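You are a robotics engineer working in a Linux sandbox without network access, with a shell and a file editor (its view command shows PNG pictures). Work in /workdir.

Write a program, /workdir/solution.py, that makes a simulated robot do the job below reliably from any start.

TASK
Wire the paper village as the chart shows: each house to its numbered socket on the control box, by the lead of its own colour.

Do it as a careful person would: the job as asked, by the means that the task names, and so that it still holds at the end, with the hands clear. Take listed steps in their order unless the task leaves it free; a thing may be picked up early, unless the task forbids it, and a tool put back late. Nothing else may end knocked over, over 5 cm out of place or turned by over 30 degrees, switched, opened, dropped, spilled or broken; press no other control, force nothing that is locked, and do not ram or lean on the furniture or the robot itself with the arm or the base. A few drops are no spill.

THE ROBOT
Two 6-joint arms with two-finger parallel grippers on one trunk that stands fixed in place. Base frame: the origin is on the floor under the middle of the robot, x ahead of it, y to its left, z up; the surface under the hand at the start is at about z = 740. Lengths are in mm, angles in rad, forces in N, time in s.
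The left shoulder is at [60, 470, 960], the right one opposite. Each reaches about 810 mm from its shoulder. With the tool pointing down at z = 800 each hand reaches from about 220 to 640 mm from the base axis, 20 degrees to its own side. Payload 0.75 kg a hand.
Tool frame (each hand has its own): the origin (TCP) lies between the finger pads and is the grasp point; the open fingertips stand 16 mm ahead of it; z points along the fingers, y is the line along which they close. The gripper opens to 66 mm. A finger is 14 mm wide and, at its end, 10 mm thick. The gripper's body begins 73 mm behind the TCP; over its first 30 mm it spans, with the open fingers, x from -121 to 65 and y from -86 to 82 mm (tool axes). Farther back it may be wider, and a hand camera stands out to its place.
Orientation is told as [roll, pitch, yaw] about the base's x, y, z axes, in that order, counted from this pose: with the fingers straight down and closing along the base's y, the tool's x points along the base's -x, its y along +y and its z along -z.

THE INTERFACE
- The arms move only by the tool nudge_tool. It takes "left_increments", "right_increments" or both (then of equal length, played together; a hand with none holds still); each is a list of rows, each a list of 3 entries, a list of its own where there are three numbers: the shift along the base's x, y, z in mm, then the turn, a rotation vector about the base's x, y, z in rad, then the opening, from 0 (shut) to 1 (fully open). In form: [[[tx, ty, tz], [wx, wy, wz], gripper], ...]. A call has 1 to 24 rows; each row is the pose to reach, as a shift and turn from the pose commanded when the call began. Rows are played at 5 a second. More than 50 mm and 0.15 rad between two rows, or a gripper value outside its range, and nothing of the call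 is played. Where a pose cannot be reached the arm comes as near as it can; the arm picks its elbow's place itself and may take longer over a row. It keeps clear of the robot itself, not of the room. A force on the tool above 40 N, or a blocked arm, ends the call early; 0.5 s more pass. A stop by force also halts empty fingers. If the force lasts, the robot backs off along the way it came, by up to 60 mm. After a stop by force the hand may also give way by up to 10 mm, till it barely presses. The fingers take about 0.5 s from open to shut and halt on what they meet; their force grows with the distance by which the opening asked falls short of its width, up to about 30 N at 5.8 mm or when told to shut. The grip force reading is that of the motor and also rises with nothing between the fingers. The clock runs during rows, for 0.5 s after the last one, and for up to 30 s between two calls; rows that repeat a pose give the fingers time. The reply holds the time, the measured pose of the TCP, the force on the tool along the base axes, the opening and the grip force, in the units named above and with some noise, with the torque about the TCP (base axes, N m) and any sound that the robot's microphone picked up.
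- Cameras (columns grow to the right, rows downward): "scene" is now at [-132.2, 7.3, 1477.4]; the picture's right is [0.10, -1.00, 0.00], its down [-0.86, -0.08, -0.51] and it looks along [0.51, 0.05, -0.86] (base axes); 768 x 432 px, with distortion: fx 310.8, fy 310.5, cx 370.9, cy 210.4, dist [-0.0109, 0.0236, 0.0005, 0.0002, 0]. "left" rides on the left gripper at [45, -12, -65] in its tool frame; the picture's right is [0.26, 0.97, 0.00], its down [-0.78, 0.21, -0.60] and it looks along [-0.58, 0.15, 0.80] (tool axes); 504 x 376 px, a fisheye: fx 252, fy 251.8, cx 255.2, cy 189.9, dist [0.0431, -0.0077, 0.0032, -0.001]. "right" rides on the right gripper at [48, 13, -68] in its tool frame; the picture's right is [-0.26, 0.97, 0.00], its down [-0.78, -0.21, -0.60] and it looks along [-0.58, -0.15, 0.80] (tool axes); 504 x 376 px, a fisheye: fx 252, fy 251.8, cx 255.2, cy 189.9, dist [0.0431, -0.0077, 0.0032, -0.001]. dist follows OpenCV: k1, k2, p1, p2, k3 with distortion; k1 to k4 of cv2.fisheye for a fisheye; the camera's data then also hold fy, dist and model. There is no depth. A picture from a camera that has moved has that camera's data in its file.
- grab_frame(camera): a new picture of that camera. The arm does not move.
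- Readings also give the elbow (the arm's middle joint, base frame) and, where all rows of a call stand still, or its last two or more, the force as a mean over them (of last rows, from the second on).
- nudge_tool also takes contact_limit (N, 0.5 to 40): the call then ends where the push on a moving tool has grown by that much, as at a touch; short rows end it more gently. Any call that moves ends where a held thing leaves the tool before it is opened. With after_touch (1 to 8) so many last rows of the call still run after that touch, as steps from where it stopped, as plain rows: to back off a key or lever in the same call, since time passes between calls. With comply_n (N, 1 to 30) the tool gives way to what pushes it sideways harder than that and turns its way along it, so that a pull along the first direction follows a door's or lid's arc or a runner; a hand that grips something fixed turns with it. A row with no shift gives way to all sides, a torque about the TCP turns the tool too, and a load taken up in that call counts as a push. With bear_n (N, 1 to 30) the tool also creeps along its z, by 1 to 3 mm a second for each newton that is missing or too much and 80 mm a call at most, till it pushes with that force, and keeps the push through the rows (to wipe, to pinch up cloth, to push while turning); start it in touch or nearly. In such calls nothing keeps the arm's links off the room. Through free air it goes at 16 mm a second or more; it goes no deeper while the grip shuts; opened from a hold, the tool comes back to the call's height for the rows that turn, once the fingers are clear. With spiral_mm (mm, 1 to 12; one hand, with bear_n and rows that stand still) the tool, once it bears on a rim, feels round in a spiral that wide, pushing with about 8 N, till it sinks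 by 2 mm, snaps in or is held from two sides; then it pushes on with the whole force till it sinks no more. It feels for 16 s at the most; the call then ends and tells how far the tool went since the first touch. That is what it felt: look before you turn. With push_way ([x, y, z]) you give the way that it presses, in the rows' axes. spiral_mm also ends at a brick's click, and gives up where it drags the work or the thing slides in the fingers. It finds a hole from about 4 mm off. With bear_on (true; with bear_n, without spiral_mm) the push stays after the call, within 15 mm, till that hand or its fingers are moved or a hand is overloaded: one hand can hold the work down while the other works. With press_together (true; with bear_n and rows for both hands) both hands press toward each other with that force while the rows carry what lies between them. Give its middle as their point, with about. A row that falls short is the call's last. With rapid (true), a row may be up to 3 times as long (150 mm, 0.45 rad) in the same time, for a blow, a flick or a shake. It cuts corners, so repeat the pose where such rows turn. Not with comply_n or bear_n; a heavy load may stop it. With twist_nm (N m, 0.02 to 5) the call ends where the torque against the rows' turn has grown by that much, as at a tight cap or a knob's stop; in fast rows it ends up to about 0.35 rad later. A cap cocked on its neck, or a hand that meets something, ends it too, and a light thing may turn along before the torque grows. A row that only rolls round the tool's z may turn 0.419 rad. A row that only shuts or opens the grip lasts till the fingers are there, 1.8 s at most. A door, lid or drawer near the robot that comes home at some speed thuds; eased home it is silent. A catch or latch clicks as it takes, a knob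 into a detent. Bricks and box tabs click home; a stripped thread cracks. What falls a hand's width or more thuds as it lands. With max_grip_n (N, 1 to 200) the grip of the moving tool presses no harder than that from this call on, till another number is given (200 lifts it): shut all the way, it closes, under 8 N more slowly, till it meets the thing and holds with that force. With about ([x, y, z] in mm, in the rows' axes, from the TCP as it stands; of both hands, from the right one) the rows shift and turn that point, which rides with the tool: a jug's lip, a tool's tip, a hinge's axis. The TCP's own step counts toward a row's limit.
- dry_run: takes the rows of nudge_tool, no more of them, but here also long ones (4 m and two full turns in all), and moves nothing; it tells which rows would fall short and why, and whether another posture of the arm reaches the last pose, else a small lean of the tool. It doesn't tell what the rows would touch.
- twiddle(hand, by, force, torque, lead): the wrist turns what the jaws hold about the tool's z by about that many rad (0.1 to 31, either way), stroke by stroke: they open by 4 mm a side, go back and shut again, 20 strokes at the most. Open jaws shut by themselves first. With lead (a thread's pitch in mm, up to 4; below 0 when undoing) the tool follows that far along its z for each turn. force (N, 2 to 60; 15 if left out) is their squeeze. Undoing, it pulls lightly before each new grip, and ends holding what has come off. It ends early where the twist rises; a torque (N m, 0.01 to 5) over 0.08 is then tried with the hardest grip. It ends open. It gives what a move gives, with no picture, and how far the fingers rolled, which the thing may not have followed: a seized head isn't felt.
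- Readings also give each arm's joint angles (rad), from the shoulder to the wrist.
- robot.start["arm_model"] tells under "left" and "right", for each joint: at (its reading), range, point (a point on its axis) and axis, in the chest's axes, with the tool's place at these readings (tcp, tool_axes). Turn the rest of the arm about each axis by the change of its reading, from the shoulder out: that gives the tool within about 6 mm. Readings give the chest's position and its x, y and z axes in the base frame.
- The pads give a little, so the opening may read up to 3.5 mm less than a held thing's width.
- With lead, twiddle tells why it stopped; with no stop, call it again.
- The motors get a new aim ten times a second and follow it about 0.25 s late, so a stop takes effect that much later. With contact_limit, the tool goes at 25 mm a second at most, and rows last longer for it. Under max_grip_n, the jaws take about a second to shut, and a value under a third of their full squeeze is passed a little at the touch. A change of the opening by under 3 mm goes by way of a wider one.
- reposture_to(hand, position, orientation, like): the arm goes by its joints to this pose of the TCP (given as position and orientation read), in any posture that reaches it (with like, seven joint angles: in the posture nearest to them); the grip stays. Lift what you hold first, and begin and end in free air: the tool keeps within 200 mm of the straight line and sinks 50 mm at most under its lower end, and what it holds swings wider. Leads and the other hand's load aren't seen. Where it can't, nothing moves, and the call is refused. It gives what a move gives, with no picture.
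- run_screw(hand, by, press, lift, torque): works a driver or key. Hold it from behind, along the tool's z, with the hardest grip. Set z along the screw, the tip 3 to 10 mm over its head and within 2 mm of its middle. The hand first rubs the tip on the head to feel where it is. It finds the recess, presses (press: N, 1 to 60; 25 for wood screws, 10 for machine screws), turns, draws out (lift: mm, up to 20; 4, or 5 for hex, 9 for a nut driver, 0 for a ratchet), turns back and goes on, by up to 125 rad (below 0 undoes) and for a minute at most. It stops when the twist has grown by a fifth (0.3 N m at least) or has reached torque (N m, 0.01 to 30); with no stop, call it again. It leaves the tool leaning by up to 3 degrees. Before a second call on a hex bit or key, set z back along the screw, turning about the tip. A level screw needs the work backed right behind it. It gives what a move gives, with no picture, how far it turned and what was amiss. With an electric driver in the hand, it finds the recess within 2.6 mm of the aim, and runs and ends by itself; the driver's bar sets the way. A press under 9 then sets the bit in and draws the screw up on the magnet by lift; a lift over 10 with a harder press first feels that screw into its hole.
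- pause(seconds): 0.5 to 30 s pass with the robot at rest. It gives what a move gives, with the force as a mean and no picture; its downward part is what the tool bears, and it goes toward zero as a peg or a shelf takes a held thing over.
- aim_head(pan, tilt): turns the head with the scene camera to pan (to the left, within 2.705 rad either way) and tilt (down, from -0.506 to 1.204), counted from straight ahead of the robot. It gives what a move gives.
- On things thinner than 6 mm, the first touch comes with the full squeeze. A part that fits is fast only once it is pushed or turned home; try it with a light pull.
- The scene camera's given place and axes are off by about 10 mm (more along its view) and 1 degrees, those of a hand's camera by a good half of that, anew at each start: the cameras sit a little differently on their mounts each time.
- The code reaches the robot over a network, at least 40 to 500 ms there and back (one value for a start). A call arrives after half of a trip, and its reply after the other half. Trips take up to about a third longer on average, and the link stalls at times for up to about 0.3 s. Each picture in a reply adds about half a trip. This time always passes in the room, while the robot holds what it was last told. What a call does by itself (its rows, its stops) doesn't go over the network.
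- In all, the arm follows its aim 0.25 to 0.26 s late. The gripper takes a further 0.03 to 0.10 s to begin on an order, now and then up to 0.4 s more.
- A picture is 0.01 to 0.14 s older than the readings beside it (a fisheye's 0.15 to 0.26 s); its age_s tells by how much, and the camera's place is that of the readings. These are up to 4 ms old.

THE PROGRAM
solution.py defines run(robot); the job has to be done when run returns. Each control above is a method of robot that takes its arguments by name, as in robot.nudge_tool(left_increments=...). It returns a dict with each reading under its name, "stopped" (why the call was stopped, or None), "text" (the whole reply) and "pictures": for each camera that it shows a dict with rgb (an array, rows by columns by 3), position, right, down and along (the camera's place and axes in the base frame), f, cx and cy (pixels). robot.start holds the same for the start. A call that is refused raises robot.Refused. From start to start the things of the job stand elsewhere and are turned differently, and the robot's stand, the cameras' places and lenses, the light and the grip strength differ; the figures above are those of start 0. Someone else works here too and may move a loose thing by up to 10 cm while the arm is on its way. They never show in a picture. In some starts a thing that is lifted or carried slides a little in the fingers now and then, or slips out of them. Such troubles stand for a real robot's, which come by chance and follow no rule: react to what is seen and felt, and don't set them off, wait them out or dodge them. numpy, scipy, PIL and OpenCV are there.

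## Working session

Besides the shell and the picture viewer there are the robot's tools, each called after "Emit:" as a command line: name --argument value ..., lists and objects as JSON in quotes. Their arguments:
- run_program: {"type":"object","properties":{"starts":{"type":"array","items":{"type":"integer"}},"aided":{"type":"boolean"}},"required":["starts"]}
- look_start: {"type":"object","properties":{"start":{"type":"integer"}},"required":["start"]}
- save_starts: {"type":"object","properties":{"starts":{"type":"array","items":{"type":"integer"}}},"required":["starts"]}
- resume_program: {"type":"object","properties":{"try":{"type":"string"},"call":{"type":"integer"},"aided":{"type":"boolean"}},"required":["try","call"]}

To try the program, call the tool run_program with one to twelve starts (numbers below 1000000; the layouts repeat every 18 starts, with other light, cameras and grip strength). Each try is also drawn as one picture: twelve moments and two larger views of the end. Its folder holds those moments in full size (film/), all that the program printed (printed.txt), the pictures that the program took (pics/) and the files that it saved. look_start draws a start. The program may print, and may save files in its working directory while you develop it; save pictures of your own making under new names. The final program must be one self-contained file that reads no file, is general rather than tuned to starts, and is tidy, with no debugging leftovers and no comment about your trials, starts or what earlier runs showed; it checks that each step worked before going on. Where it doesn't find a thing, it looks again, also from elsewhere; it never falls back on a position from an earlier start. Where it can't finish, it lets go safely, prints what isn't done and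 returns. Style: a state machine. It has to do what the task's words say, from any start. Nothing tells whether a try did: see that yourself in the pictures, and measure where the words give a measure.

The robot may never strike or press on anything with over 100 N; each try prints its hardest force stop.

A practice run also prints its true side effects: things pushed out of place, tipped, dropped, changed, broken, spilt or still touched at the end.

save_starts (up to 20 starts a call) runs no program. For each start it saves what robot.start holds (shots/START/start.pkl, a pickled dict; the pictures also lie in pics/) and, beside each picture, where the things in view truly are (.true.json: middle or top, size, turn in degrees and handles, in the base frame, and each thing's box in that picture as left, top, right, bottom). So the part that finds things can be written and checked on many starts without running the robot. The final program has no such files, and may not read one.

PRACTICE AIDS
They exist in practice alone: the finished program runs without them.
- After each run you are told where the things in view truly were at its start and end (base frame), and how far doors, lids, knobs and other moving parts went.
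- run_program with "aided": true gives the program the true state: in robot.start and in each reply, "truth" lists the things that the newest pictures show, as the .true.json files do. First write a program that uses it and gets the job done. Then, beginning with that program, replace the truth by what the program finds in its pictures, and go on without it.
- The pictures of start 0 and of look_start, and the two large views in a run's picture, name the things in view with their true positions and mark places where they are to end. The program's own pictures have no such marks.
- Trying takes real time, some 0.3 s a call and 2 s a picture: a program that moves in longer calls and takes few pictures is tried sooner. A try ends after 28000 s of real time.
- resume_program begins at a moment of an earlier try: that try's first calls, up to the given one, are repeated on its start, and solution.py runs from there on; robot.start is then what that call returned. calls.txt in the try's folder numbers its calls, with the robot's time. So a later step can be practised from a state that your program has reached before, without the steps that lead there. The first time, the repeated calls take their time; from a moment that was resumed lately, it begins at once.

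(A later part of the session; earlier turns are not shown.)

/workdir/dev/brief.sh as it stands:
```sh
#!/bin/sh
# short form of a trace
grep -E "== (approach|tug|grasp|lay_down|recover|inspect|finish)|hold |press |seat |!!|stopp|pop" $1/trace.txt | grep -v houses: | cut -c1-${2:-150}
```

View /workdir/dev/v/h.png

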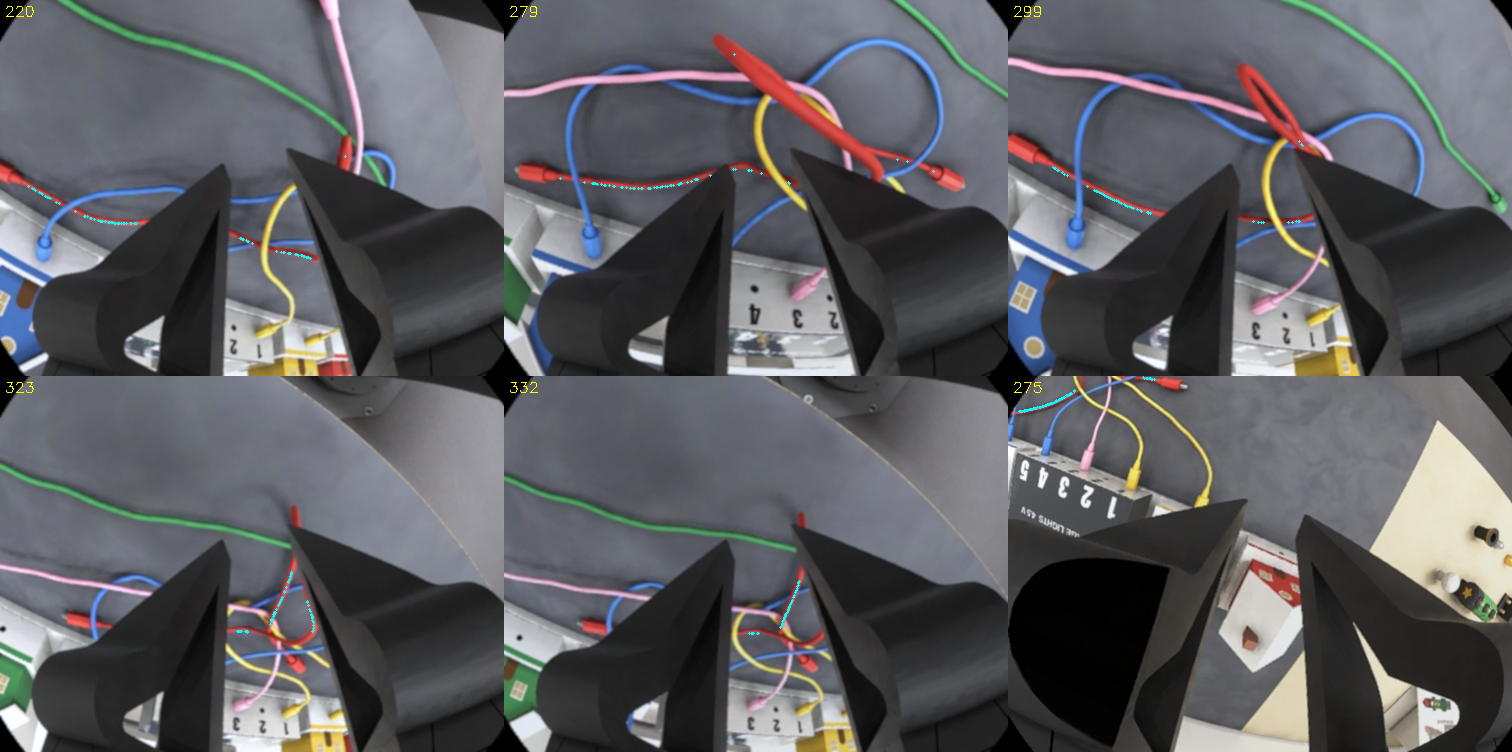

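```bash
cd /workdir/runs; grep -E "== (approach|tug)|plugs|!!" 018_start23/trace.txt | cut -c1-260 | head -40; grep -E "== (approach|tug)|plugs|!!" 018_start23/trace.txt | cut -c1-200 | tail -12
```

```text
18 t25 !! houses: red yellow blue green pink - sockets 1 to 5: yellow green pink red blue
24 t40 == approach right blue hole 7 [ 437.3 -345.6  746.5] yaw -87 L0.63 stance [25.  5.] cost 49.2 cpu 19
24 t40    plugs r(458,-492,0|-78 0.68) r(347,19,0|100 0.64) y(427,163,0|79 0.70) y(378,-355,0|-93 0.65) g(367,-445,0|-84 0.63) g(304,77,0|97 0.59) b(437,-345,0|-87 0.63) b(458,180,0|87 0.63) p(433,292,0|82 0.62) p(368,-230,0|-91 0.46)
45 t80 == approach left blue hole 6 [461.3 168.3 746.5] yaw 96 L0.56 stance [ 25. -20.] cost 45.9 cpu 24
45 t80    plugs b(461,168,0|95 0.56)
61 t113 == approach right blue hole 6 [364.6 114.  746.5] yaw 67 L0.59 stance [25.  0.] cost 18.8 cpu 29
61 t113    plugs b(364,114,0|67 0.59)
85 t154 == tug right red [ 420.7 -266.7] yaw 147 -> [ 309.4 -218.7] stance [5. 0.] cost 6.1 cpu 37
85 t154    plugs r(344,-2,0|107 0.71) r(496,-367,0|-107 0.60) y(376,-359,0|-91 0.76) y(427,163,0|79 0.73) g(365,-445,0|-84 0.65) g(304,77,0|95 0.64) p(436,289,0|79 0.63) p(367,-230,0|-97 0.60) p(374,-107,0|101 0.48) p(374,-164,0|-90 0.46)
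89 t168 !! red lead: the cable isn't where it can be gripped
96 t180 == tug right red [ 402.1 -247.3] yaw 123 -> [ 309.4 -200.1] stance [5. 0.] cost 10.9 cpu 44
96 t180    plugs r(345,-2,0|106 0.69) r(496,-367,0|-106 0.63) y(427,163,0|79 0.74) y(376,-359,0|-91 0.73) g(366,-446,0|-83 0.64) g(304,77,0|95 0.63) p(435,291,0|81 0.71) p(367,-230,0|-99 0.51) p(376,-115,0|92 0.46) p(364,-68,0|-68 0.45)
100 t194 !! red lead: the cable isn't where it can be gripped
107 t206 == tug right red [ 393.2 -221.2] yaw 313 -> [ 309.4 -172.2] stance [5. 0.] cost 12.7 cpu 52
107 t206    plugs r(345,-2,0|106 0.70) r(496,-368,0|-108 0.65) y(376,-359,0|-91 0.75) y(427,163,0|79 0.74) g(366,-446,0|-84 0.64) g(304,77,0|97 0.64) p(435,290,0|79 0.70) p(366,-232,0|83 0.55) p(374,-106,0|103 0.51)
121 t234 == tug right red [ 458.2 -255. ] yaw 18 -> [ 309.4 -198.2] stance [20.  0.] cost 14.1 cpu 60
121 t234    plugs r(344,3,0|101 0.69) r(496,-368,0|-107 0.63) y(376,-356,0|-90 0.76) y(428,165,0|81 0.74) g(366,-446,0|-83 0.66) g(304,77,0|96 0.63) p(437,290,0|80 0.62) p(298,-206,0|-129 0.57)
124 t246 !! red lead: the cable isn't where it can be gripped
130 t256 == tug right red [ 428.5 -258.7] yaw 347 -> [ 309.5 -207.9] stance [20.  0.] cost 14.5 cpu 70
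130 t256    plugs r(497,-368,0|-105 0.65) r(344,2,0|99 0.67) y(427,165,0|81 0.75) y(376,-356,0|-90 0.72) g(366,-446,0|-83 0.64) g(304,77,0|96 0.62) p(436,290,0|81 0.66) p(297,-206,0|-129 0.58)
133 t266 !! red lead: the cable isn't where it can be gripped
139 t276 == tug right red [ 375. -158.] yaw 92 -> [ 309.5 -106.2] stance [5. 0.] cost 14.6 cpu 77
139 t276    plugs r(344,3,0|102 0.70) r(497,-368,0|-106 0.65) y(428,165,0|80 0.74) y(377,-356,0|-91 0.72) g(366,-446,0|-84 0.63) g(304,77,0|96 0.64) p(296,-206,0|-127 0.62) p(436,291,0|83 0.59) p(358,-64,0|-73 0.49)
150 t301 == tug right red [ 398.7 -191.5] yaw 340 -> [ 309.5 -138.8] stance [5. 0.] cost 11.4 cpu 84
150 t301    plugs r(376,38,0|76 0.69) r(495,-370,0|-76 0.62) y(384,-292,0|-66 0.72) y(436,186,0|80 0.71) g(304,77,0|96 0.63) g(366,-446,0|-83 0.61) p(289,-182,0|-107 0.64) p(437,314,0|79 0.57)
163 t329 == approach right yellow hole 2 [ 383.5 -295.   746.5] yaw -65 L0.76 stance [30.  0.] cost 31.7 cpu 91
163 t329    plugs r(475,-296,0|-63 0.70) r(377,38,0|76 0.67) y(436,188,0|77 0.78) y(383,-294,0|-64 0.76) g(366,-446,0|-84 0.64) g(304,77,0|96 0.63) p(436,315,0|82 0.65) p(289,-182,0|-102 0.55)
191 t376 == approach left yellow hole 1 [430.8 185.5 746.5] yaw 73 L0.74 stance [25.  0.] cost 20.0 cpu 97
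191 t376    plugs y(430,185,0|73 0.74)
217 t419 == tug right red [ 351.7 -126.7] yaw 56 -> [308.9 -82.8] stance [5. 0.] cost 9.8 cpu 105
217 t419    plugs r(387,45,0|76 0.71) r(482,-267,0|-80 0.69) r(360,-46,0|40 0.53) g(365,-445,0|-84 0.64) g(303,77,0|96 0.64) p(272,-164,0|-118 0.65) p(441,324,0|74 0.58) p(369,-3,0|-103 0.45)
220 t430 !! red lead: the cable isn't where it can be gripped
223 t434 == approach left pink hole 4 [441.4 325.1 746.5] yaw 76 L0.58 stance [25.  0.] cost 51.0 cpu 110
223 t434    plugs r(390,45,0|75 0.68) r(361,-47,0|39 0.56) g(304,77,0|96 0.64) g(366,-446,0|-82 0.62) p(271,-163,0|-118 0.66) p(441,325,0|76 0.58) p(368,-10,0|-106 0.45)
250 t482 == approach right pink hole 9 [ 276.5 -158.   746.5] yaw -119 L0.65 stance [20. -5.] cost 24.8 cpu 116
250 t482    plugs p(276,-157,0|-118 0.65)
276 t526 == tug right red [ 412.7 -118.1] yaw 36 -> [308.1 -63.8] stance [5. 0.] cost 12.2 cpu 124
276 t526    plugs r(482,-266,0|-80 0.71) r(386,13,0|92 0.67) r(380,-108,0|69 0.45) r(377,-189,0|-110 0.46) g(364,-445,0|-83 0.64) g(303,77,0|95 0.63)
279 t535 !! red lead: the cable isn't where it can be gripped
280 t535 !! hindered: row 1 steps farther than a row can; nothing moved
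329 t622    plugs r(435,-21,0|63 0.73) r(475,-235,0|-71 0.71) r(388,-93,0|13 0.45) g(365,-445,0|-84 0.65) g(303,77,0|97 0.63)
332 t632 !! red lead: the cable isn't where it can be gripped
338 t641 == tug right red [ 437.1 -144.7] yaw 115 -> [308.1 -89.4] stance [5. 0.] cost 11.0 cpu 160
338 t641    plugs r(475,-234,0|-71 0.71) r(435,-21,0|62 0.72) r(466,-210,0|-72 0.49) g(364,-445,0|-84 0.65) g(303,77,0|96 0.66)
353 t674 == approach right green hole 8 [ 365.5 -445.1  746.5] yaw -84 L0.64 stance [25.  0.] cost 29.0 cpu 165
353 t674    plugs r(345,-166,0|167 0.66) r(445,-28,0|47 0.53) r(331,-142,0|-125 0.54) r(389,-101,0|26 0.49) g(365,-445,0|-84 0.64) g(302,77,0|96 0.65)
374 t710 == approach right green hole 3 [304.7  64.2 746.5] yaw 96 L0.63 stance [25.  0.] cost 15.4 cpu 168
374 t710    plugs g(304,64,0|96 0.63)
404 t758 == approach right red hole 5 [ 345.3 -165.9  746.5] yaw 169 L0.64 stance [25.  0.] cost 47.9 cpu 175
404 t758    plugs r(345,-165,0|168 0.64) r(446,-26,0|46 0.55) r(380,-98,0|38 0.47) r(333,-142,0|-119 0.49)
475 t859 !! cut [1, 2, 3, 4, 5, 6, 7, 8, 9]
475 t859 !! rounds 28 t 858.9 cpu 198
```

View /workdir/runs/018_start23/film.png

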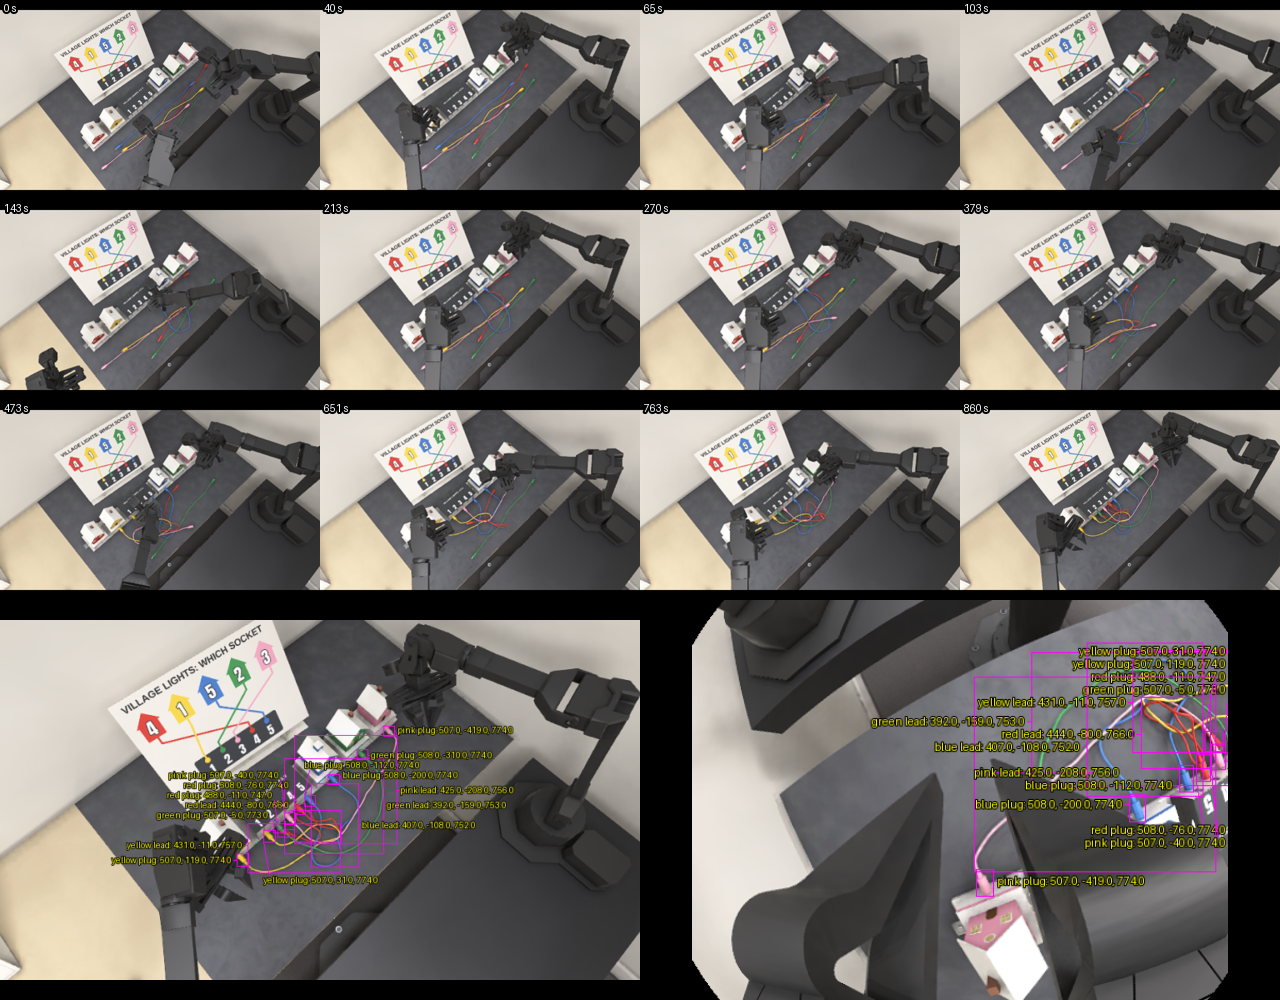

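```bash
cd /workdir/runs; ../dev/brief.sh 018_start29 175 | grep -v "press 3 \|== grasp"
```

```text
24 t43 == tug right blue [372.8  21.2] yaw 90 -> [262.   79.7] stance [5. 0.] cost 8.8 cpu 19
33 t68 !! hindered: row 1 steps farther than a row can; nothing moved
33 t68 == recover  cpu 21
34 t71 == inspect  cpu 21
49 t92 == approach left blue hole 6 [343.9 228.1 746.5] yaw 41 L0.59 stance [30.  0.] cost 28.0 cpu 28
57 t110    hold [ 1.6  0.3 -0.5 -0.9] lean 24 L0.59 holes [] (350,227,792|90) (412,-225,747|90)
60 t116    hold [ 1.8 -0.1 -1.2 -0.4] lean 24 L0.62 holes [1, 2] (440,-62,772|91) (412,-228,747|90)
66 t125    hold [ 2.1 -0.1 -1.5  0. ] lean 24 L0.64 holes [1, 2, 6] (437,-58,772|91) (412,-228,747|90)
70 t133    press 12.0 gap 0.8 (0, 0)
73 t136    seat 6 blue L0.73 gap 0.5 (457,-61,774|89) (412,-228,747|90)
79 t145 == approach right blue hole 7 [ 417.9 -223.8  746.5] yaw -54 L0.68 stance [25.  0.] cost 24.1 cpu 34
87 t162    hold [ 0.6 -0.7 -1.1 -0.6] lean 29 L0.66 holes [] (457,-61,774|89) (413,-224,791|89)
90 t168    hold [ 1.3 -0.7 -1.6 -1.3] lean 28 L0.53 holes [4, 5, 9] (457,-61,774|89) (429,-150,771|88)
94 t176    press 12.0 gap -2.0 (0, 0)
97 t179    seat 7 blue L0.80 gap -1.0 (457,-61,774|89) (457,-150,775|88)
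103 t188 == approach right yellow hole 2 [ 405.5 -389.2  746.5] yaw -91 L0.68 stance [20. 10.] cost 41.1 cpu 42
112 t209    hold [ 4.7 -0.8 -4.4  0.4] lean 20 L0.68 holes [] (428,126,747|90) (393,-392,794|90)
116 t218    hold [ 3.8 -0.3 -3.8 -0.2] lean 20 L0.58 holes [0, 1, 4] (429,125,747|90) (429,82,771|90)
120 t226    press 12.0 gap -0.7 (0, 0)
123 t229    seat 2 yellow L0.70 gap 0.0 (430,124,747|90) (457,81,774|89)
126 t234 == approach left yellow hole 1 [436.2 132.9 746.5] yaw 78 L0.67 stance [ 20. -10.] cost 6.0 cpu 47
135 t252    hold [ 5.1 -0.6 -5.6  4.8] lean 25 L0.70 holes [] (413,126,791|91) (457,81,774|89)
138 t260    hold [ 4.8 -0.6 -5.7  0.6] lean 25 L0.61 holes [0, 1, 3] (434,169,771|95) (457,81,774|89)
142 t268    press 12.0 gap 5.0 (0, 0)
143 t270    l 10 [465.4 178.1 785.6   0.7  26.7  -0.5] e [0. 0. 0. 0. 0. 0.] F [-0.8  1.9  2.4] w 0.0 stopped in row 7 (left hand): the held thing left the tool; the commanded
143 t270 !! hindered: stopped in row 7 (left hand): the held thing left the tool; the commanded pose is now the measured one
143 t270 == recover  cpu 50
145 t273 == inspect  cpu 50
157 t288 == approach left yellow hole 1 [457.6 171.2 771.5] yaw 30 L0.67 stance [ 25. -15.] cost 4.7 cpu 54
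159 t294 !! yellow lead: no plug where it can be picked up
162 t300 == approach left yellow hole 1 [454.1 170.1 769.5] yaw 9 L0.57 stance [25.  0.] cost 1.4 cpu 55
164 t305 !! yellow lead: no plug where it can be picked up
167 t310 == tug left yellow [413.4  45.6] yaw 96 -> [262.6 -10. ] stance [5. 0.] cost 0.6 cpu 58
175 t331    l 17 [262.9 -13.  754.4  95.8   5.    0. ] e [-0.7 -0.2  2.  -0.2  0.3 -0.4] F [ 1.  -1.1  1.7] w 2.0 heard: pop
176 t332 == inspect  cpu 59
191 t356 == tug left yellow [308.4  -8.7] yaw 344 -> [262.9 -53.4] stance [5. 0.] cost 1.6 cpu 69
194 t367 !! yellow lead: the cable isn't where it can be gripped
200 t376 == tug right yellow [306.  21.] yaw -174 -> [263.1 -19.2] stance [5. 0.] cost 5.4 cpu 75
216 t417 == approach left pink hole 4 [338.2 125.7 746.5] yaw 96 L0.57 stance [25.  0.] cost 21.5 cpu 84
225 t439    hold [-1.1 -0.2 -0.9  0.2] lean 25 L0.65 holes [] (333,120,786|90) (335,-399,747|90)
228 t446    hold [-2.1 -0.2 -0.7  0.4] lean 26 L0.67 holes [1, 4] (431,11,768|90) (327,-373,747|90)
234 t455    hold [-2.1 -0.3 -0.6  0. ] lean 26 L0.65 holes [1, 4] (434,11,771|91) (328,-373,747|90)
240 t464    hold [-2.1 -0.3 -0.6  0.2] lean 26 L0.66 holes [1, 4] (433,10,771|91) (329,-373,747|90)
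244 t472    press 12.0 gap 1.3 (1.5, 1)
247 t475    seat 4 pink L0.77 gap -1.0 (458,10,774|89) (331,-374,747|90)
250 t479 == approach right pink hole 9 [ 337.5 -372.3  746.5] yaw -91 L0.63 stance [25.  0.] cost 9.7 cpu 90
259 t497    hold [ 1.3 -0.6 -1.3 -1.1] lean 24 L0.71 holes [] (458,10,774|89) (331,-375,790|90)
262 t504    hold [ 1.3 -0.4 -1.5 -1.3] lean 23 L0.66 holes [8] (458,10,774|89) (432,-367,770|89)
266 t512    press 12.0 gap -0.4 (0, 0)
269 t516    seat 9 pink L0.82 gap -0.5 (458,10,774|89) (458,-370,774|90)
272 t520 == approach left yellow hole 1 [420.3 111.3 746.5] yaw 46 L0.68 stance [25.  0.] cost 19.2 cpu 96
279 t537    hold [-1.7 -0.1 -1.8  0.4] lean 25 L0.60 holes [] (412,103,784|90) (280,22,747|93)
282 t543    hold [-0.4  0.  -2.7  0.9] lean 26 L0.61 holes [0, 1, 2, 3] (431,170,771|90) (279,27,747|90)
286 t551    press 12.0 gap -1.7 (0, 0)
289 t554    seat 1 yellow L0.81 gap 0.0 (458,170,774|90) (279,27,747|90)
301 t570 == approach left yellow hole 2 [280.8  25.  746.5] yaw 66 L0.53 stance [20.  0.] cost 31.5 cpu 103
309 t587    hold [ 9.8 -1.8 -4.8 12.7] lean 38 L0.48 holes [] (458,170,774|90) (280,26,787|91)
312 t594    hold [12.4 -1.4 -5.9 -0.6] lean 37 L0.56 holes [0, 5] (458,170,774|90) (426,84,772|103)
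312 t594 !! yellow lead: plug didn't go in
312 t594 == lay_down  cpu 106
320 t615 == approach left yellow hole 2 [329.5  75.8 746.5] yaw 58 L0.59 stance [25.  0.] cost 27.4 cpu 110
328 t640 !! yellow lead: no plug where it can be picked up
331 t647 == approach left yellow hole 2 [330.4  77.2 746.5] yaw 58 L0.62 stance [25.  0.] cost 27.4 cpu 114
344 t680    hold [13.1 -1.2 -6.2  3.7] lean 29 L0.47 holes [] (458,170,774|90) (329,80,787|91)
344 t680 == lay_down  cpu 117
349 t697    l 24 [ 344.6  177.1 1032.5  -15.   -11.     0. ] e [-1.4 11.4 -4.7  1.1 -0.3  3.7] F [-5.5  4.5 -2.8] w 24.4 heard: pop, pop
354 t701 == approach left yellow hole 2 [411.2 131.8 746.5] yaw 16 L0.58 stance [25.  0.] cost 5.7 cpu 123
357 t709 !! yellow lead: no plug where it can be picked up
357 t709 == inspect  cpu 124
369 t725 == approach left yellow hole 2 [411.9 138.7 746.5] yaw 11 L0.61 stance [25.  0.] cost 7.7 cpu 127
376 t738    hold [-0.2 -0.2 -3.   9.1] lean 34 L0.45 holes [] (457,170,773|93) (401,129,787|87)
379 t743    hold [-4.4 -0.4 -1.8 -2.2] lean 32 L0.65 holes [0, 2, 5, 6] (457,170,773|92) (431,81,770|97)
379 t743 !! yellow lead: plug didn't go in
379 t743 == lay_down  cpu 129
389 t762 == approach left yellow hole 2 [326.6 124.9 746.5] yaw 19 L0.59 stance [25.  0.] cost 16.7 cpu 133
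397 t776    hold [ 3.6 -0.1 -2.9 -0.4] lean 25 L0.50 holes [] (457,170,773|92) (323,122,789|89)
400 t782    hold [ 1.7 -0.2 -2.5  0.4] lean 25 L0.62 holes [0, 2, 5, 6] (457,170,773|92) (427,81,771|89)
404 t790    press 12.0 gap -1.7 (0, 0)
407 t793    seat 2 yellow L0.83 gap -0.5 (457,170,773|92) (458,82,774|90)
413 t802 == approach right blue hole 7 [ 411.9 -160.6  746.5] yaw -46 L0.67 stance [25.  0.] cost 9.2 cpu 139
421 t819    hold [ 1.8 -0.6 -1.6 -0.4] lean 25 L0.67 holes [] (410,-66,747|87) (406,-165,791|90)
424 t824    hold [ 2.5 -0.6 -2.2 -0.9] lean 24 L0.52 holes [5, 6] (409,-73,747|88) (431,-150,770|89)
428 t833    press 12.0 gap -1.6 (0, 0)
431 t836    seat 7 blue L0.77 gap -0.5 (408,-74,747|88) (458,-150,775|88)
443 t853 !! cut [1, 2, 4, 7, 9]
443 t853 !! rounds 24 t 853.0 cpu 148
```

View /workdir/runs/018_start29/film.png

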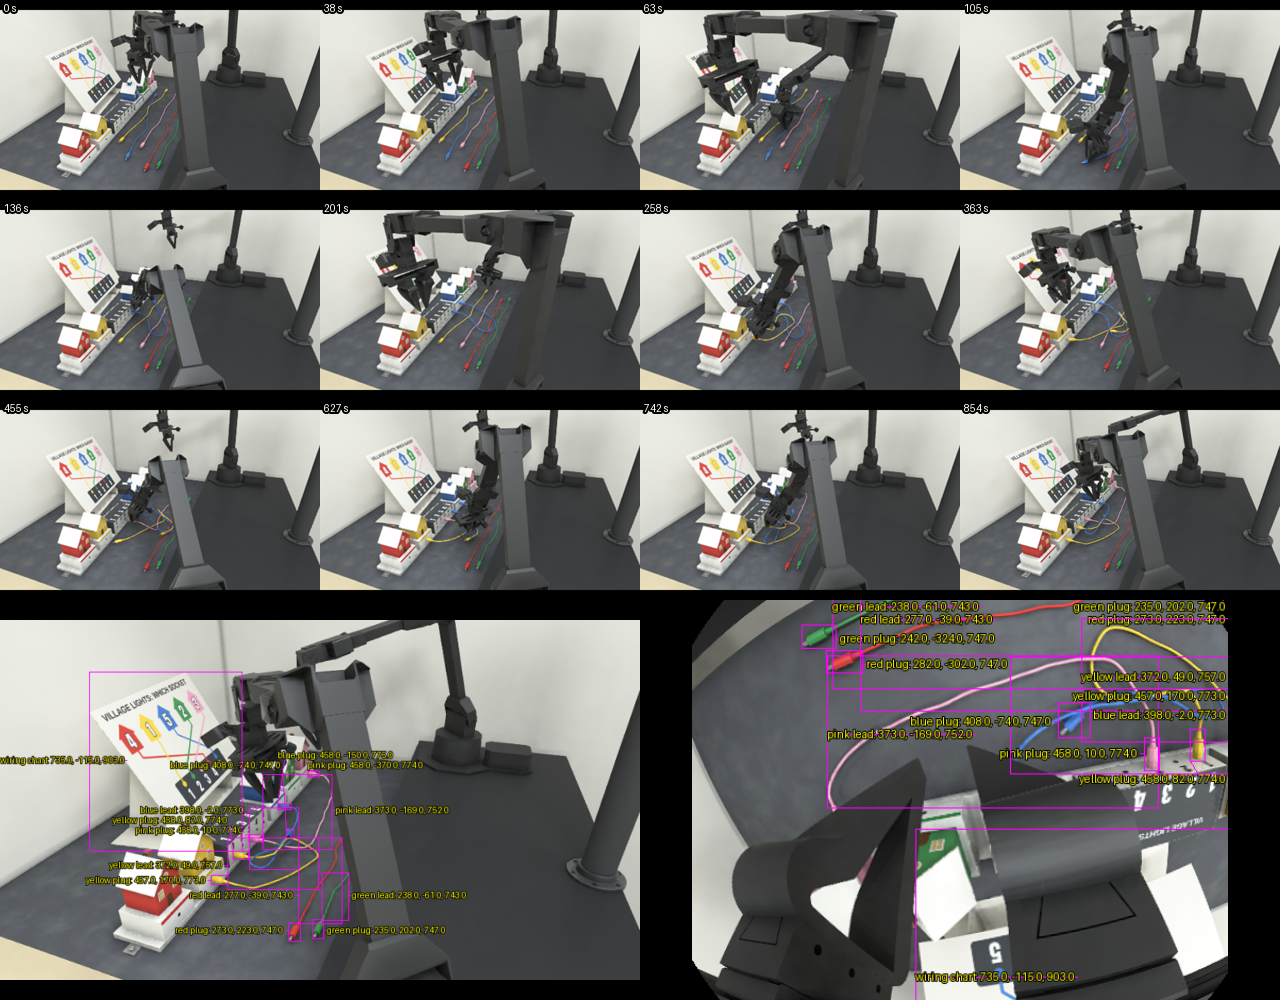

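```bash
cd /workdir/runs; ../dev/brief.sh 018_start25 165 | grep -v "press 3 \|== grasp" | cut -c1-165 | grep -v "holes \[\] .*90) (.*90)$" | head -100
```

```text
21 t38 == tug left blue [387.1  64. ] yaw 280 -> [259.9 122.7] stance [5. 0.] cost 17.8 cpu 19
27 t53    l 17 [386.7  65.3 768.3 -79.8   4.9  -0.1] e [0. 0. 0. 0. 0. 0.] F [0.1 1.2 2.1] w 0.2 stopped in row 4 (left hand): the held thing left the tool; the comm
27 t53 !! hindered: stopped in row 4 (left hand): the held thing left the tool; the commanded pose is now the measured one
27 t53 == recover  cpu 20
29 t56 == inspect  cpu 20
41 t70 == tug left blue [374.2 192.4] yaw 274 -> [259.3 251.4] stance [5. 0.] cost 24.8 cpu 29
51 t96 == tug right blue [388.6 -68.5] yaw 106 -> [259.3 -12.9] stance [5. 0.] cost 8.0 cpu 35
62 t124 == approach right yellow hole 2 [ 411.9 -356.9  746.5] yaw -88 L0.64 stance [20. 15.] cost 43.9 cpu 42
75 t154    hold [ 0.9  0.4 -3.7  0. ] lean 27 L0.82 holes [1] (351,169,747|90) (434,78,768|91)
79 t162    press 12.0 gap 1.3 (0, 0)
82 t166    seat 2 yellow L0.86 gap 0.5 (352,168,747|90) (457,82,773|92)
85 t170 == approach left yellow hole 1 [352.4 169.6 746.5] yaw 116 L0.66 stance [25.  0.] cost 25.6 cpu 46
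94 t187    hold [ 3.8 -0.  -2.1  1.1] lean 26 L0.75 holes [] (353,170,789|90) (457,82,773|92)
98 t196    hold [ 3.5 -0.2 -1.5  0. ] lean 26 L0.78 holes [1] (431,169,770|91) (457,82,773|92)
102 t203    press 12.0 gap 0.8 (0, 0)
105 t206    seat 1 yellow L0.84 gap 1.0 (458,170,773|93) (457,82,773|92)
108 t210 == approach left pink hole 4 [364.  372.1 746.5] yaw 81 L0.59 stance [25.  0.] cost 43.2 cpu 53
119 t233    hold [ 2.4 -0.2  0.3 -0.2] lean 25 L0.77 holes [4] (431,11,769|90) (310,-133,747|90)
125 t241    hold [ 2.  -0.3  0.5  0. ] lean 25 L0.76 holes [4] (433,9,770|91) (311,-133,747|90)
131 t249    hold [ 2.4 -0.2  0.4  0.4] lean 26 L0.76 holes [4] (434,9,770|90) (311,-133,747|90)
135 t256    press 12.0 gap 2.3 (1.5, 1)
138 t259    seat 4 pink L0.76 gap -0.5 (457,11,774|89) (312,-133,747|90)
141 t263 == approach right pink hole 9 [ 316.2 -131.6  746.5] yaw -92 L0.57 stance [25.  0.] cost 36.8 cpu 59
148 t278    r 2 [ 321.6 -128.4  759.8  -97.5   24.1    1.5] e [0. 0. 0. 0. 0. 0.] F [-2.5 -4.7 23. ] w 15.9 stopped in row 1 (right hand): the force on the tool pass
148 t278 !! hindered: stopped in row 1 (right hand): the force on the tool passed its limit at 40 N (the readings are from after the stop); the commanded pose is now
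148 t278 == recover  cpu 61
150 t280    hold [ 2.3  1.1 -4.4 -0.3] lean 25 L0.25 holes [] (318,-135,746|90)
150 t280 == lay_down  cpu 61
150 t280 !! pink lead: plug lost
155 t289 == approach right pink hole 9 [ 321.2 -134.8  746.5] yaw -94 L0.60 stance [25.  0.] cost 36.5 cpu 63
163 t304    hold [-2.1  0.5 -1.6  1.5] lean 27 L0.79 holes [] (315,-133,787|89)
166 t311    hold [-1.4  0.5 -1.9  0. ] lean 27 L0.77 holes [8, 9] (434,-371,771|91)
170 t319    press 12.0 gap 1.4 (0, 0)
173 t322    seat 9 pink L0.85 gap 1.0 (457,-370,773|94)
176 t326 == approach right red hole 5 [ 353.  -399.5  746.5] yaw -86 L0.67 stance [25.  0.] cost 54.6 cpu 70
188 t353    hold [ 2.5  0.2 -0.7  0.6] lean 27 L0.75 holes [5, 8] (304,132,747|90) (432,-27,767|90)
192 t361    press 12.0 gap 1.0 (0, 0)
195 t364    seat 5 red L0.86 gap 1.0 (304,132,747|90) (458,-26,773|92)
198 t368 == approach left red hole 0 [305.7 132.  746.5] yaw 83 L0.68 stance [25.  0.] cost 29.2 cpu 74
207 t384    hold [ 2.8 -0.2 -1.6  0.9] lean 26 L0.80 holes [] (305,134,788|90) (458,-26,773|92)
210 t390    hold [ 3.7  0.  -2.1 -0.2] lean 26 L0.71 holes [0] (430,279,770|91) (457,-26,773|92)
214 t398    press 12.0 gap -0.5 (0, 0)
217 t401    seat 0 red L0.87 gap 0.0 (458,280,774|91) (457,-26,773|92)
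220 t404 == approach left green hole 3 [321.5 370.9 746.5] yaw 80 L0.64 stance [25.  0.] cost 41.9 cpu 80
231 t428    hold [ 3.8 -0.1 -0.2 -0.9] lean 26 L0.67 holes [3] (432,45,769|92) (229,-123,747|90)
235 t435    press 12.0 gap 1.2 (0, 0)
238 t438    seat 3 green L0.79 gap 1.0 (457,47,774|91) (230,-123,747|90)
241 t442 == approach right green hole 8 [ 231.2 -121.7  746.5] yaw -100 L0.64 stance [ 25. -15.] cost 22.1 cpu 85
249 t458    hold [ 0.3  0.2 -3.2  0.6] lean 26 L0.70 holes [] (241,-123,790|90)
253 t466    hold [ 0.8  0.2 -3.6 -0.2] lean 25 L0.69 holes [7, 8] (431,-260,770|90)
257 t474    press 12.0 gap -0.4 (0, 0)
260 t477    seat 8 green L0.82 gap 0.5 (458,-260,774|91)
263 t481 == approach left blue hole 6 [244.5 373.3 746.5] yaw 97 L0.65 stance [25. 10.] cost 43.7 cpu 89
276 t507    hold [ 2.1 -0.5  0.1  0.6] lean 27 L0.79 holes [6, 7] (432,-60,769|91) (337,-138,747|90)
282 t515    hold [ 1.9 -0.5  0.2  0.2] lean 27 L0.78 holes [6, 7] (435,-62,771|92) (337,-138,747|90)
286 t522    press 12.0 gap 2.5 (0, 0)
289 t525    seat 6 blue L0.75 gap 0.5 (457,-61,774|91) (337,-138,747|90)
292 t529 == approach right blue hole 7 [ 339.4 -136.6  746.5] yaw -75 L0.72 stance [25.  0.] cost 25.8 cpu 94
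301 t550    hold [ 0.9 -1.   1.2  0.9] lean 26 L0.78 holes [] (457,-61,774|91) (336,-138,791|89)
304 t556    hold [ 0.2 -0.6  1.5  0.4] lean 26 L0.75 holes [7] (457,-61,774|91) (430,-149,769|90)
308 t564    press 12.0 gap 6.6 (0, 0)
311 t567    hold [  7.9   0.1  -0.6 -26.8] lean -0 L0.35 holes [] (457,-61,774|91) (453,-150,777|83)
311 t567 !! blue lead: plug didn't go in
311 t567 == lay_down  cpu 98
311 t567 !! blue lead: plug lost
318 t577 == tug left blue [406.4 -23.3] yaw 317 -> [260.2  29.8] stance [5. 0.] cost 12.2 cpu 101
326 t596    l 17 [258.   31.8 765.6 -42.6   5.    0. ] e [ 2.4  5.   2.6  0.5 -0.4  0.4] F [ 0.8 -1.3  2.5] w 1.8 heard: pop
327 t597 == inspect  cpu 103
342 t615 == tug left blue [352.9 -55.3] yaw 290 -> [260.2 -20.9] stance [5. 0.] cost 12.3 cpu 109
351 t634 !! hindered: row 1 steps farther than a row can; nothing moved
351 t634 == recover  cpu 110
352 t636 == inspect  cpu 110
364 t650 == tug right green [ 387.8 -243.7] yaw 291 -> [ 260.2 -231.3] stance [5. 0.] cost 1.2 cpu 115
366 t657 !! green lead: the cable isn't where it can be gripped
369 t662 == tug right green [ 384.7 -232.8] yaw 286 -> [ 260.2 -213.5] stance [5. 0.] cost 6.1 cpu 116
375 t677    r 16 [ 259.4 -210.6  765.6  -74.5    5.     0. ] e [ 0.1  0.7  3.6  0.1 -0.1  0.5] F [1.2 0.5 2.5] w 1.7 heard: pop
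376 t678 == inspect  cpu 117
388 t692 == approach right green hole 8 [ 307.7 -250.6  746.5] yaw -7 L0.62 stance [25.  0.] cost 11.2 cpu 119
393 t701    r 2 [ 304.8 -252.7  748.7   -7.8   25.5   -0.1] e [0. 0. 0. 0. 0. 0.] F [-12.6  -6.8  26.4] w 19.1 stopped in row 1 (right hand): the force on the tool p
393 t701 !! hindered: stopped in row 1 (right hand): the force on the tool passed its limit at 40 N (the readings are from after the stop); the commanded pose is now
393 t701 == recover  cpu 120
395 t702    hold [ 2.   0.1 -0.7  0.2] lean 25 L0.64 holes [] (280,-249,766|91)
395 t702 == lay_down  cpu 120
402 t714 == approach right green hole 8 [ 304.4 -254.8  746.5] yaw 0 L0.62 stance [25.  0.] cost 11.4 cpu 122
407 t723    r 2 [ 301.5 -254.9  748.7   -0.4   25.5   -0.1] e [0. 0. 0. 0. 0. 0.] F [-10.6  -7.6  21. ] w 14.7 stopped in row 1 (right hand): the force on the tool p
407 t723 !! hindered: stopped in row 1 (right hand): the force on the tool passed its limit at 40 N (the readings are from after the stop); the commanded pose is now
407 t723 == recover  cpu 123
409 t725    hold [ 1.6  0.3 -0.9  0.4] lean 25 L0.64 holes [] (455,45,775|88) (275,-254,766|91)
409 t725 == lay_down  cpu 123
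416 t739 == approach right green hole 8 [ 307.5 -203.7  746.5] yaw 1 L0.62 stance [25.  0.] cost 11.8 cpu 126
423 t750    hold [ 2.   0.2 -1.1  0.4] lean 25 L0.70 holes [] (455,45,775|88) (304,-202,793|89)
426 t755    hold [ 2.1  0.3 -1.4 -0.6] lean 25 L0.70 holes [7, 8] (431,-260,770|90)
430 t762    press 12.0 gap -0.5 (0, 0)
433 t766    seat 8 green L0.83 gap 0.0 (458,-260,774|90)
445 t780 == approach right blue hole 6 [257.7  48.2 746.5] yaw 155 L0.61 stance [25.  0.] cost 25.4 cpu 134
454 t800    hold [ 1.   0.2 -0.2  0. ] lean 25 L0.79 holes [] (257,46,785|90) (343,-126,747|86)
458 t810    hold [ 0.4  0.4 -0.3  0.6] lean 26 L0.74 holes [6] (432,-63,771|90) (343,-130,747|90)
462 t817    press 12.0 gap 1.4 (0, 0)
465 t820    seat 6 blue L0.87 gap 0.5 (458,-62,774|91) (343,-130,747|90)
468 t824 == approach right blue hole 7 [ 346.5 -128.7  746.5] yaw -39 L0.62 stance [25.  0.] cost 23.8 cpu 138
```

View /workdir/runs/018_start25/film.png

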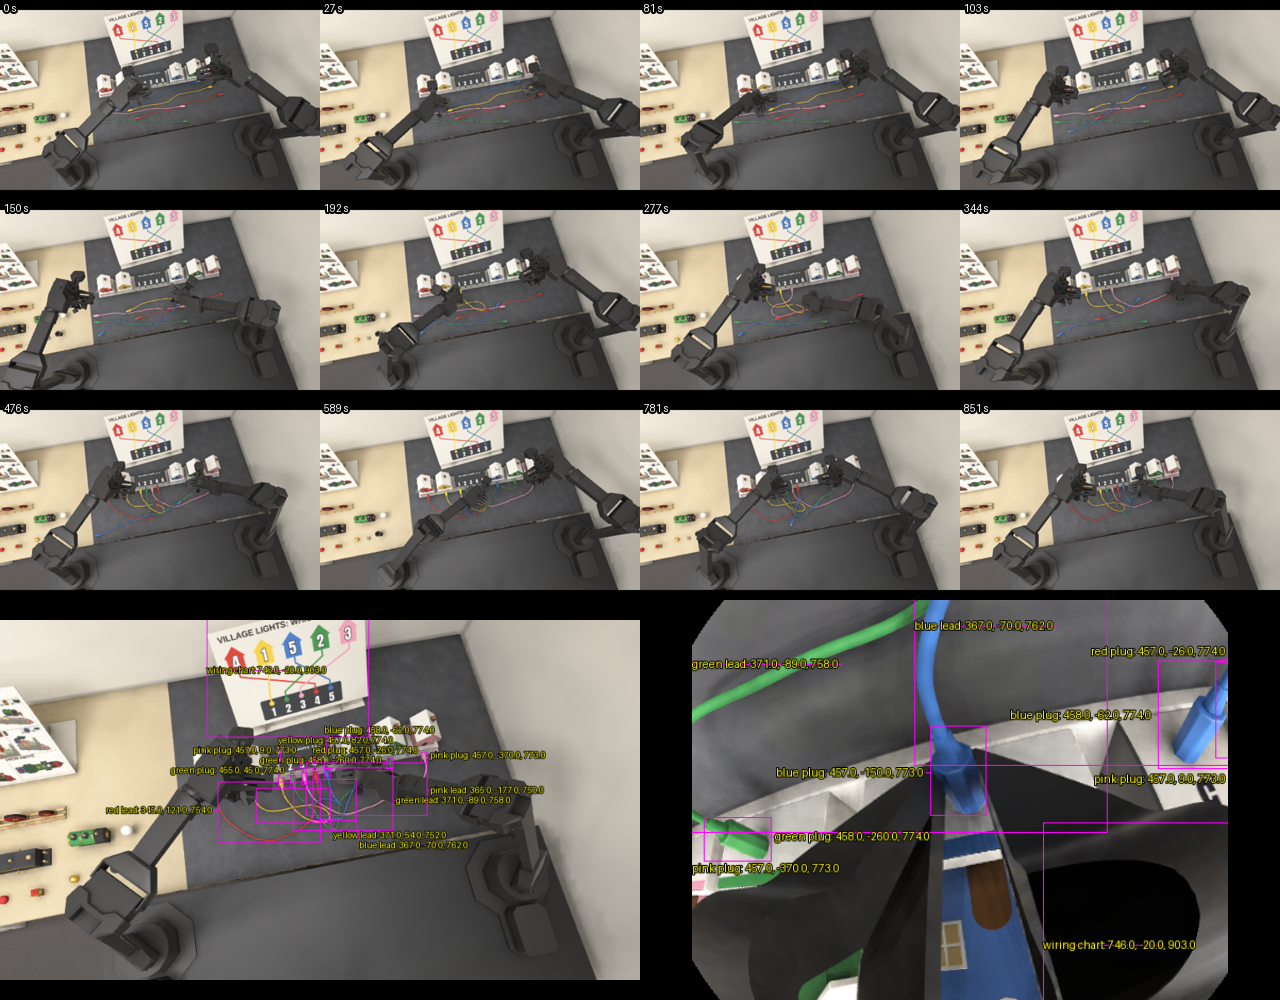

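```bash
cd /workdir/runs; grep -h -B5 "force on the tool passed" 018_start25/trace.txt 018_start22/trace.txt | grep -v "!!" | cut -c1-150 | awk '!s[$0]++' ; grep -h -B6 "blocked" 018_start26/trace.txt | cut -c1-170| awk '!s[$0]++'; echo; sed -n '/^30[1-9] /p;/^31[01] /p' 018_start25/trace.txt | cut -c1-170
```

```text
143 t270    r 14 [ 328.5 -186.8  936.1  -45.3    9.5    0.1] e [-0.4 -2.  -1.3 -0.1  1.  -1.5] F [-3.2 -4.1 -1. ] w 24.2
144 t273    r 13 [ 316.3 -128.7  792.5  -92.2   25.     0. ] e [-0.8 -2.2  0.2  0.5  0.9  1. ] F [1.1 0.  2.4] w 24.2
145 t273 == grasp right pink hole 9 [ 314.2 -134.9  746.5] yaw -97 L0.82 stance [25.  0.] cost 0.2 cpu 61
146 t276    r 4 [ 314.5 -132.   758.5  -97.2   25.     0. ] e [ 1.5 -0.8  1.7 -0.2 -0.1  0.3] F [-3.1 -5.7  6.7] w 24.2
147 t277    r 4 [ 314.5 -132.   745.   -97.2   25.     0. ] e [ 5.6  2.6 14.4 -0.5 -0.6  1.3] F [-2.3 -4.5 22.1] w 24.2
148 t278    r 2 [ 321.6 -128.4  759.8  -97.5   24.1    1.5] e [0. 0. 0. 0. 0. 0.] F [-2.5 -4.7 23. ] w 15.9 stopped in row 1 (right hand): the force o
--
388 t692    plugs g(307,-250,0|-7 0.62) g(450,75,0|4 0.48)
389 t696    r 13 [ 304.7 -250.2  792.5   -7.2   25.     0. ] e [-0.4 -1.5  6.   0.5  1.2 -0.1] F [ 2.8  1.7 -1.3] w 23.7
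390 t696 == grasp right green hole 8 [ 307.5 -251.1  746.5] yaw -7 L0.86 stance [25.  0.] cost 0.0 cpu 120
391 t698    r 4 [ 304.5 -250.7  758.5   -7.2   25.     0. ] e [-2.1 -2.2 -1.4 -0.2 -0.3 -0.6] F [-2.7 -2.5  3.9] w 23.7
392 t700    r 4 [ 304.5 -250.7  745.    -7.2   25.     0. ] e [ 0.2  0.6  3.1 -0.4  0.2  0.5] F [-11.9  -6.4  23.7] w 25.1
393 t701    r 2 [ 304.8 -252.7  748.7   -7.8   25.5   -0.1] e [0. 0. 0. 0. 0. 0.] F [-12.6  -6.8  26.4] w 19.1 stopped in row 1 (right hand): the forc
402 t714    plugs g(304,-254,0|0 0.62)
403 t719    r 12 [ 301.4 -254.8  792.5   -0.    25.     0. ] e [-1.8 -1.5  3.5  0.2  0.9 -0.2] F [ 3.4  2.4 -3. ] w 23.6
404 t719 == grasp right green hole 8 [ 304.6 -255.1  746.5] yaw 0 L0.86 stance [25.  0.] cost 0.0 cpu 123
405 t721    r 4 [ 301.6 -255.1  758.5    0.    25.     0. ] e [-1.  -0.5 -2.2 -0.1 -0.1 -0.1] F [-2.3 -1.6  3.6] w 23.6
406 t722    r 4 [ 301.6 -255.1  745.     0.    25.     0. ] e [-0.7  0.2  3.2 -0.5  0.3  0.1] F [-10.9  -6.9  21.8] w 24.3
407 t723    r 2 [ 301.5 -254.9  748.7   -0.4   25.5   -0.1] e [0. 0. 0. 0. 0. 0.] F [-10.6  -7.6  21. ] w 14.7 stopped in row 1 (right hand): the forc
200 t364    hold [ 3.5  0.5 -1.5 -3.3] lean 19 L0.64 holes [5, 6, 7, 8] (390,114,747|89) (433,-150,769|99)
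201 t365    r 3 [ 434.5 -150.6  770.4   -0.6   18.9    0. ] e [-1.2  1.9  0.1  0.2 -0.1 -0.2] F [-4.8 -4.6  1.8] w 11.7
202 t366    r 2 [ 440.5 -150.6  770.4   -0.6   18.9    0. ] e [ 1.1 -1.1 -0.3 -0.4  0.2  0. ] F [-6.8 -5.7  2.7] w 11.7
203 t368    r 6 [ 447.  -150.7  770.4   -0.6   18.9    0. ] e [-1.7 -1.2 -0.8  0.2 -0.3 -0.3] F [-14.1  -8.4   5.6] w 11.7
203 t368    press 3 gap 8.2 (1.5, 1)
204 t370    r 10 [ 445.5 -151.1  770.    -1.    18.6   -0.4] e [0. 0. 0. 0. 0. 0.] F [-6.8 -2.8  3.8] w 11.7 stopped in row 7 (right hand): the force 
190 t356    r 2 [431.6  31.1 771.2   0.1  36.7   0. ] e [-0.  -2.3 -2.4 -0.1  0.  -0.1] F [ 3.9  7.9 -3.8] w 11.6
191 t358    r 2 [437.6  31.1 771.2   0.1  36.7   0. ] e [ 0.7 -0.3  0.7 -0.2  0.4  0.3] F [-5.3 -8.5  3.2] w 11.6
192 t359    r 6 [444.1  31.1 771.2   0.1  36.7   0. ] e [ 1.4 -0.2  0.6 -0.1 -0.3 -0.2] F [-6.2 -5.1  1.2] w 11.6
192 t359    press 3 gap 5.1 (0, 0)
193 t362    r 10 [450.6  31.1 771.2   0.1  36.7   0. ] e [-0.7 -0.  -1.4  0.1 -0.2 -0.2] F [-5.2 -4.6  2.8] w 11.6
193 t362    press 12.0 gap 0.7 (0, 0)
194 t364    r 10 [451.8  30.4 770.    0.7  37.    0. ] e [0. 0. 0. 0. 0. 0.] F [ 0.1 -3.9 -0.7] w 11.6 stopped in row 7 (right hand): the arm was blocked; the commanded p
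194 t364 !! hindered: stopped in row 7 (right hand): the arm was blocked; the commanded pose is now the measured one

301 t550    hold [ 0.9 -1.   1.2  0.9] lean 26 L0.78 holes [] (457,-61,774|91) (336,-138,791|89)
301 t550 == carry  cpu 96
302 t555    r 20 [ 425.5 -148.8  793.2    0.1   25.9    0. ] e [-0.3 -1.1 -1.6  0.2 -2.3  0.2] F [0.  0.8 3.8] w 13.3
302 t555 == insert  cpu 96
303 t556    r 3 [ 433.5 -148.8  770.2    0.1   25.9    0. ] e [-1.2  0.2 -0.9 -0.1  0.2  0.1] F [-4.4 -3.6  1.6] w 13.1
304 t556    hold [ 0.2 -0.6  1.5  0.4] lean 26 L0.75 holes [7] (457,-61,774|91) (430,-149,769|90)
305 t559    r 3 [ 441.2 -149.1  772.9    0.1   26.3    0. ] e [-0.1 -1.1 -0.1 -0.2  0.  -0.4] F [-4.4 -4.9  1. ] w 13.1
306 t560    r 2 [ 447.2 -149.1  772.9    0.1   26.3    0. ] e [-0.   1.4  0.3  0.1  0.1  0.2] F [-2.7 -2.7  1.9] w 13.1
307 t562    r 6 [ 453.7 -149.1  772.9    0.1   26.3    0. ] e [-2.1  0.4 -1.2  0.  -0.5 -0.3] F [-8.7 -4.2  2. ] w 13.2
307 t562    press 3 gap 8.6 (0, 0)
308 t564    r 10 [ 460.2 -149.1  772.9    0.1   26.3    0. ] e [-6.6  0.6 -2.5 -0.  -0.3 -0.2] F [-14.1  -7.    5.4] w 13.0
308 t564    press 12.0 gap 6.6 (0, 0)
309 t566    r 6 [ 428.2 -149.2  772.9    0.1   26.3    0. ] e [ 5.1 -2.9  2.1 -0.1  1.   0.5] F [11.9  7.4 -8.2] w 4.4
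310 t567    r 2 [ 434.2 -149.2  769.9    0.1   26.3    0. ] e [-2.2 -1.1  1.1 -0.5 -0.2 -0.1] F [-5.4 -4.3  2. ] w 4.3
311 t567    hold [  7.9   0.1  -0.6 -26.8] lean -0 L0.35 holes [] (457,-61,774|91) (453,-150,777|83)
311 t567 !! blue lead: plug didn't go in
311 t567 == lay_down  cpu 98
311 t567 !! blue lead: plug lost
```

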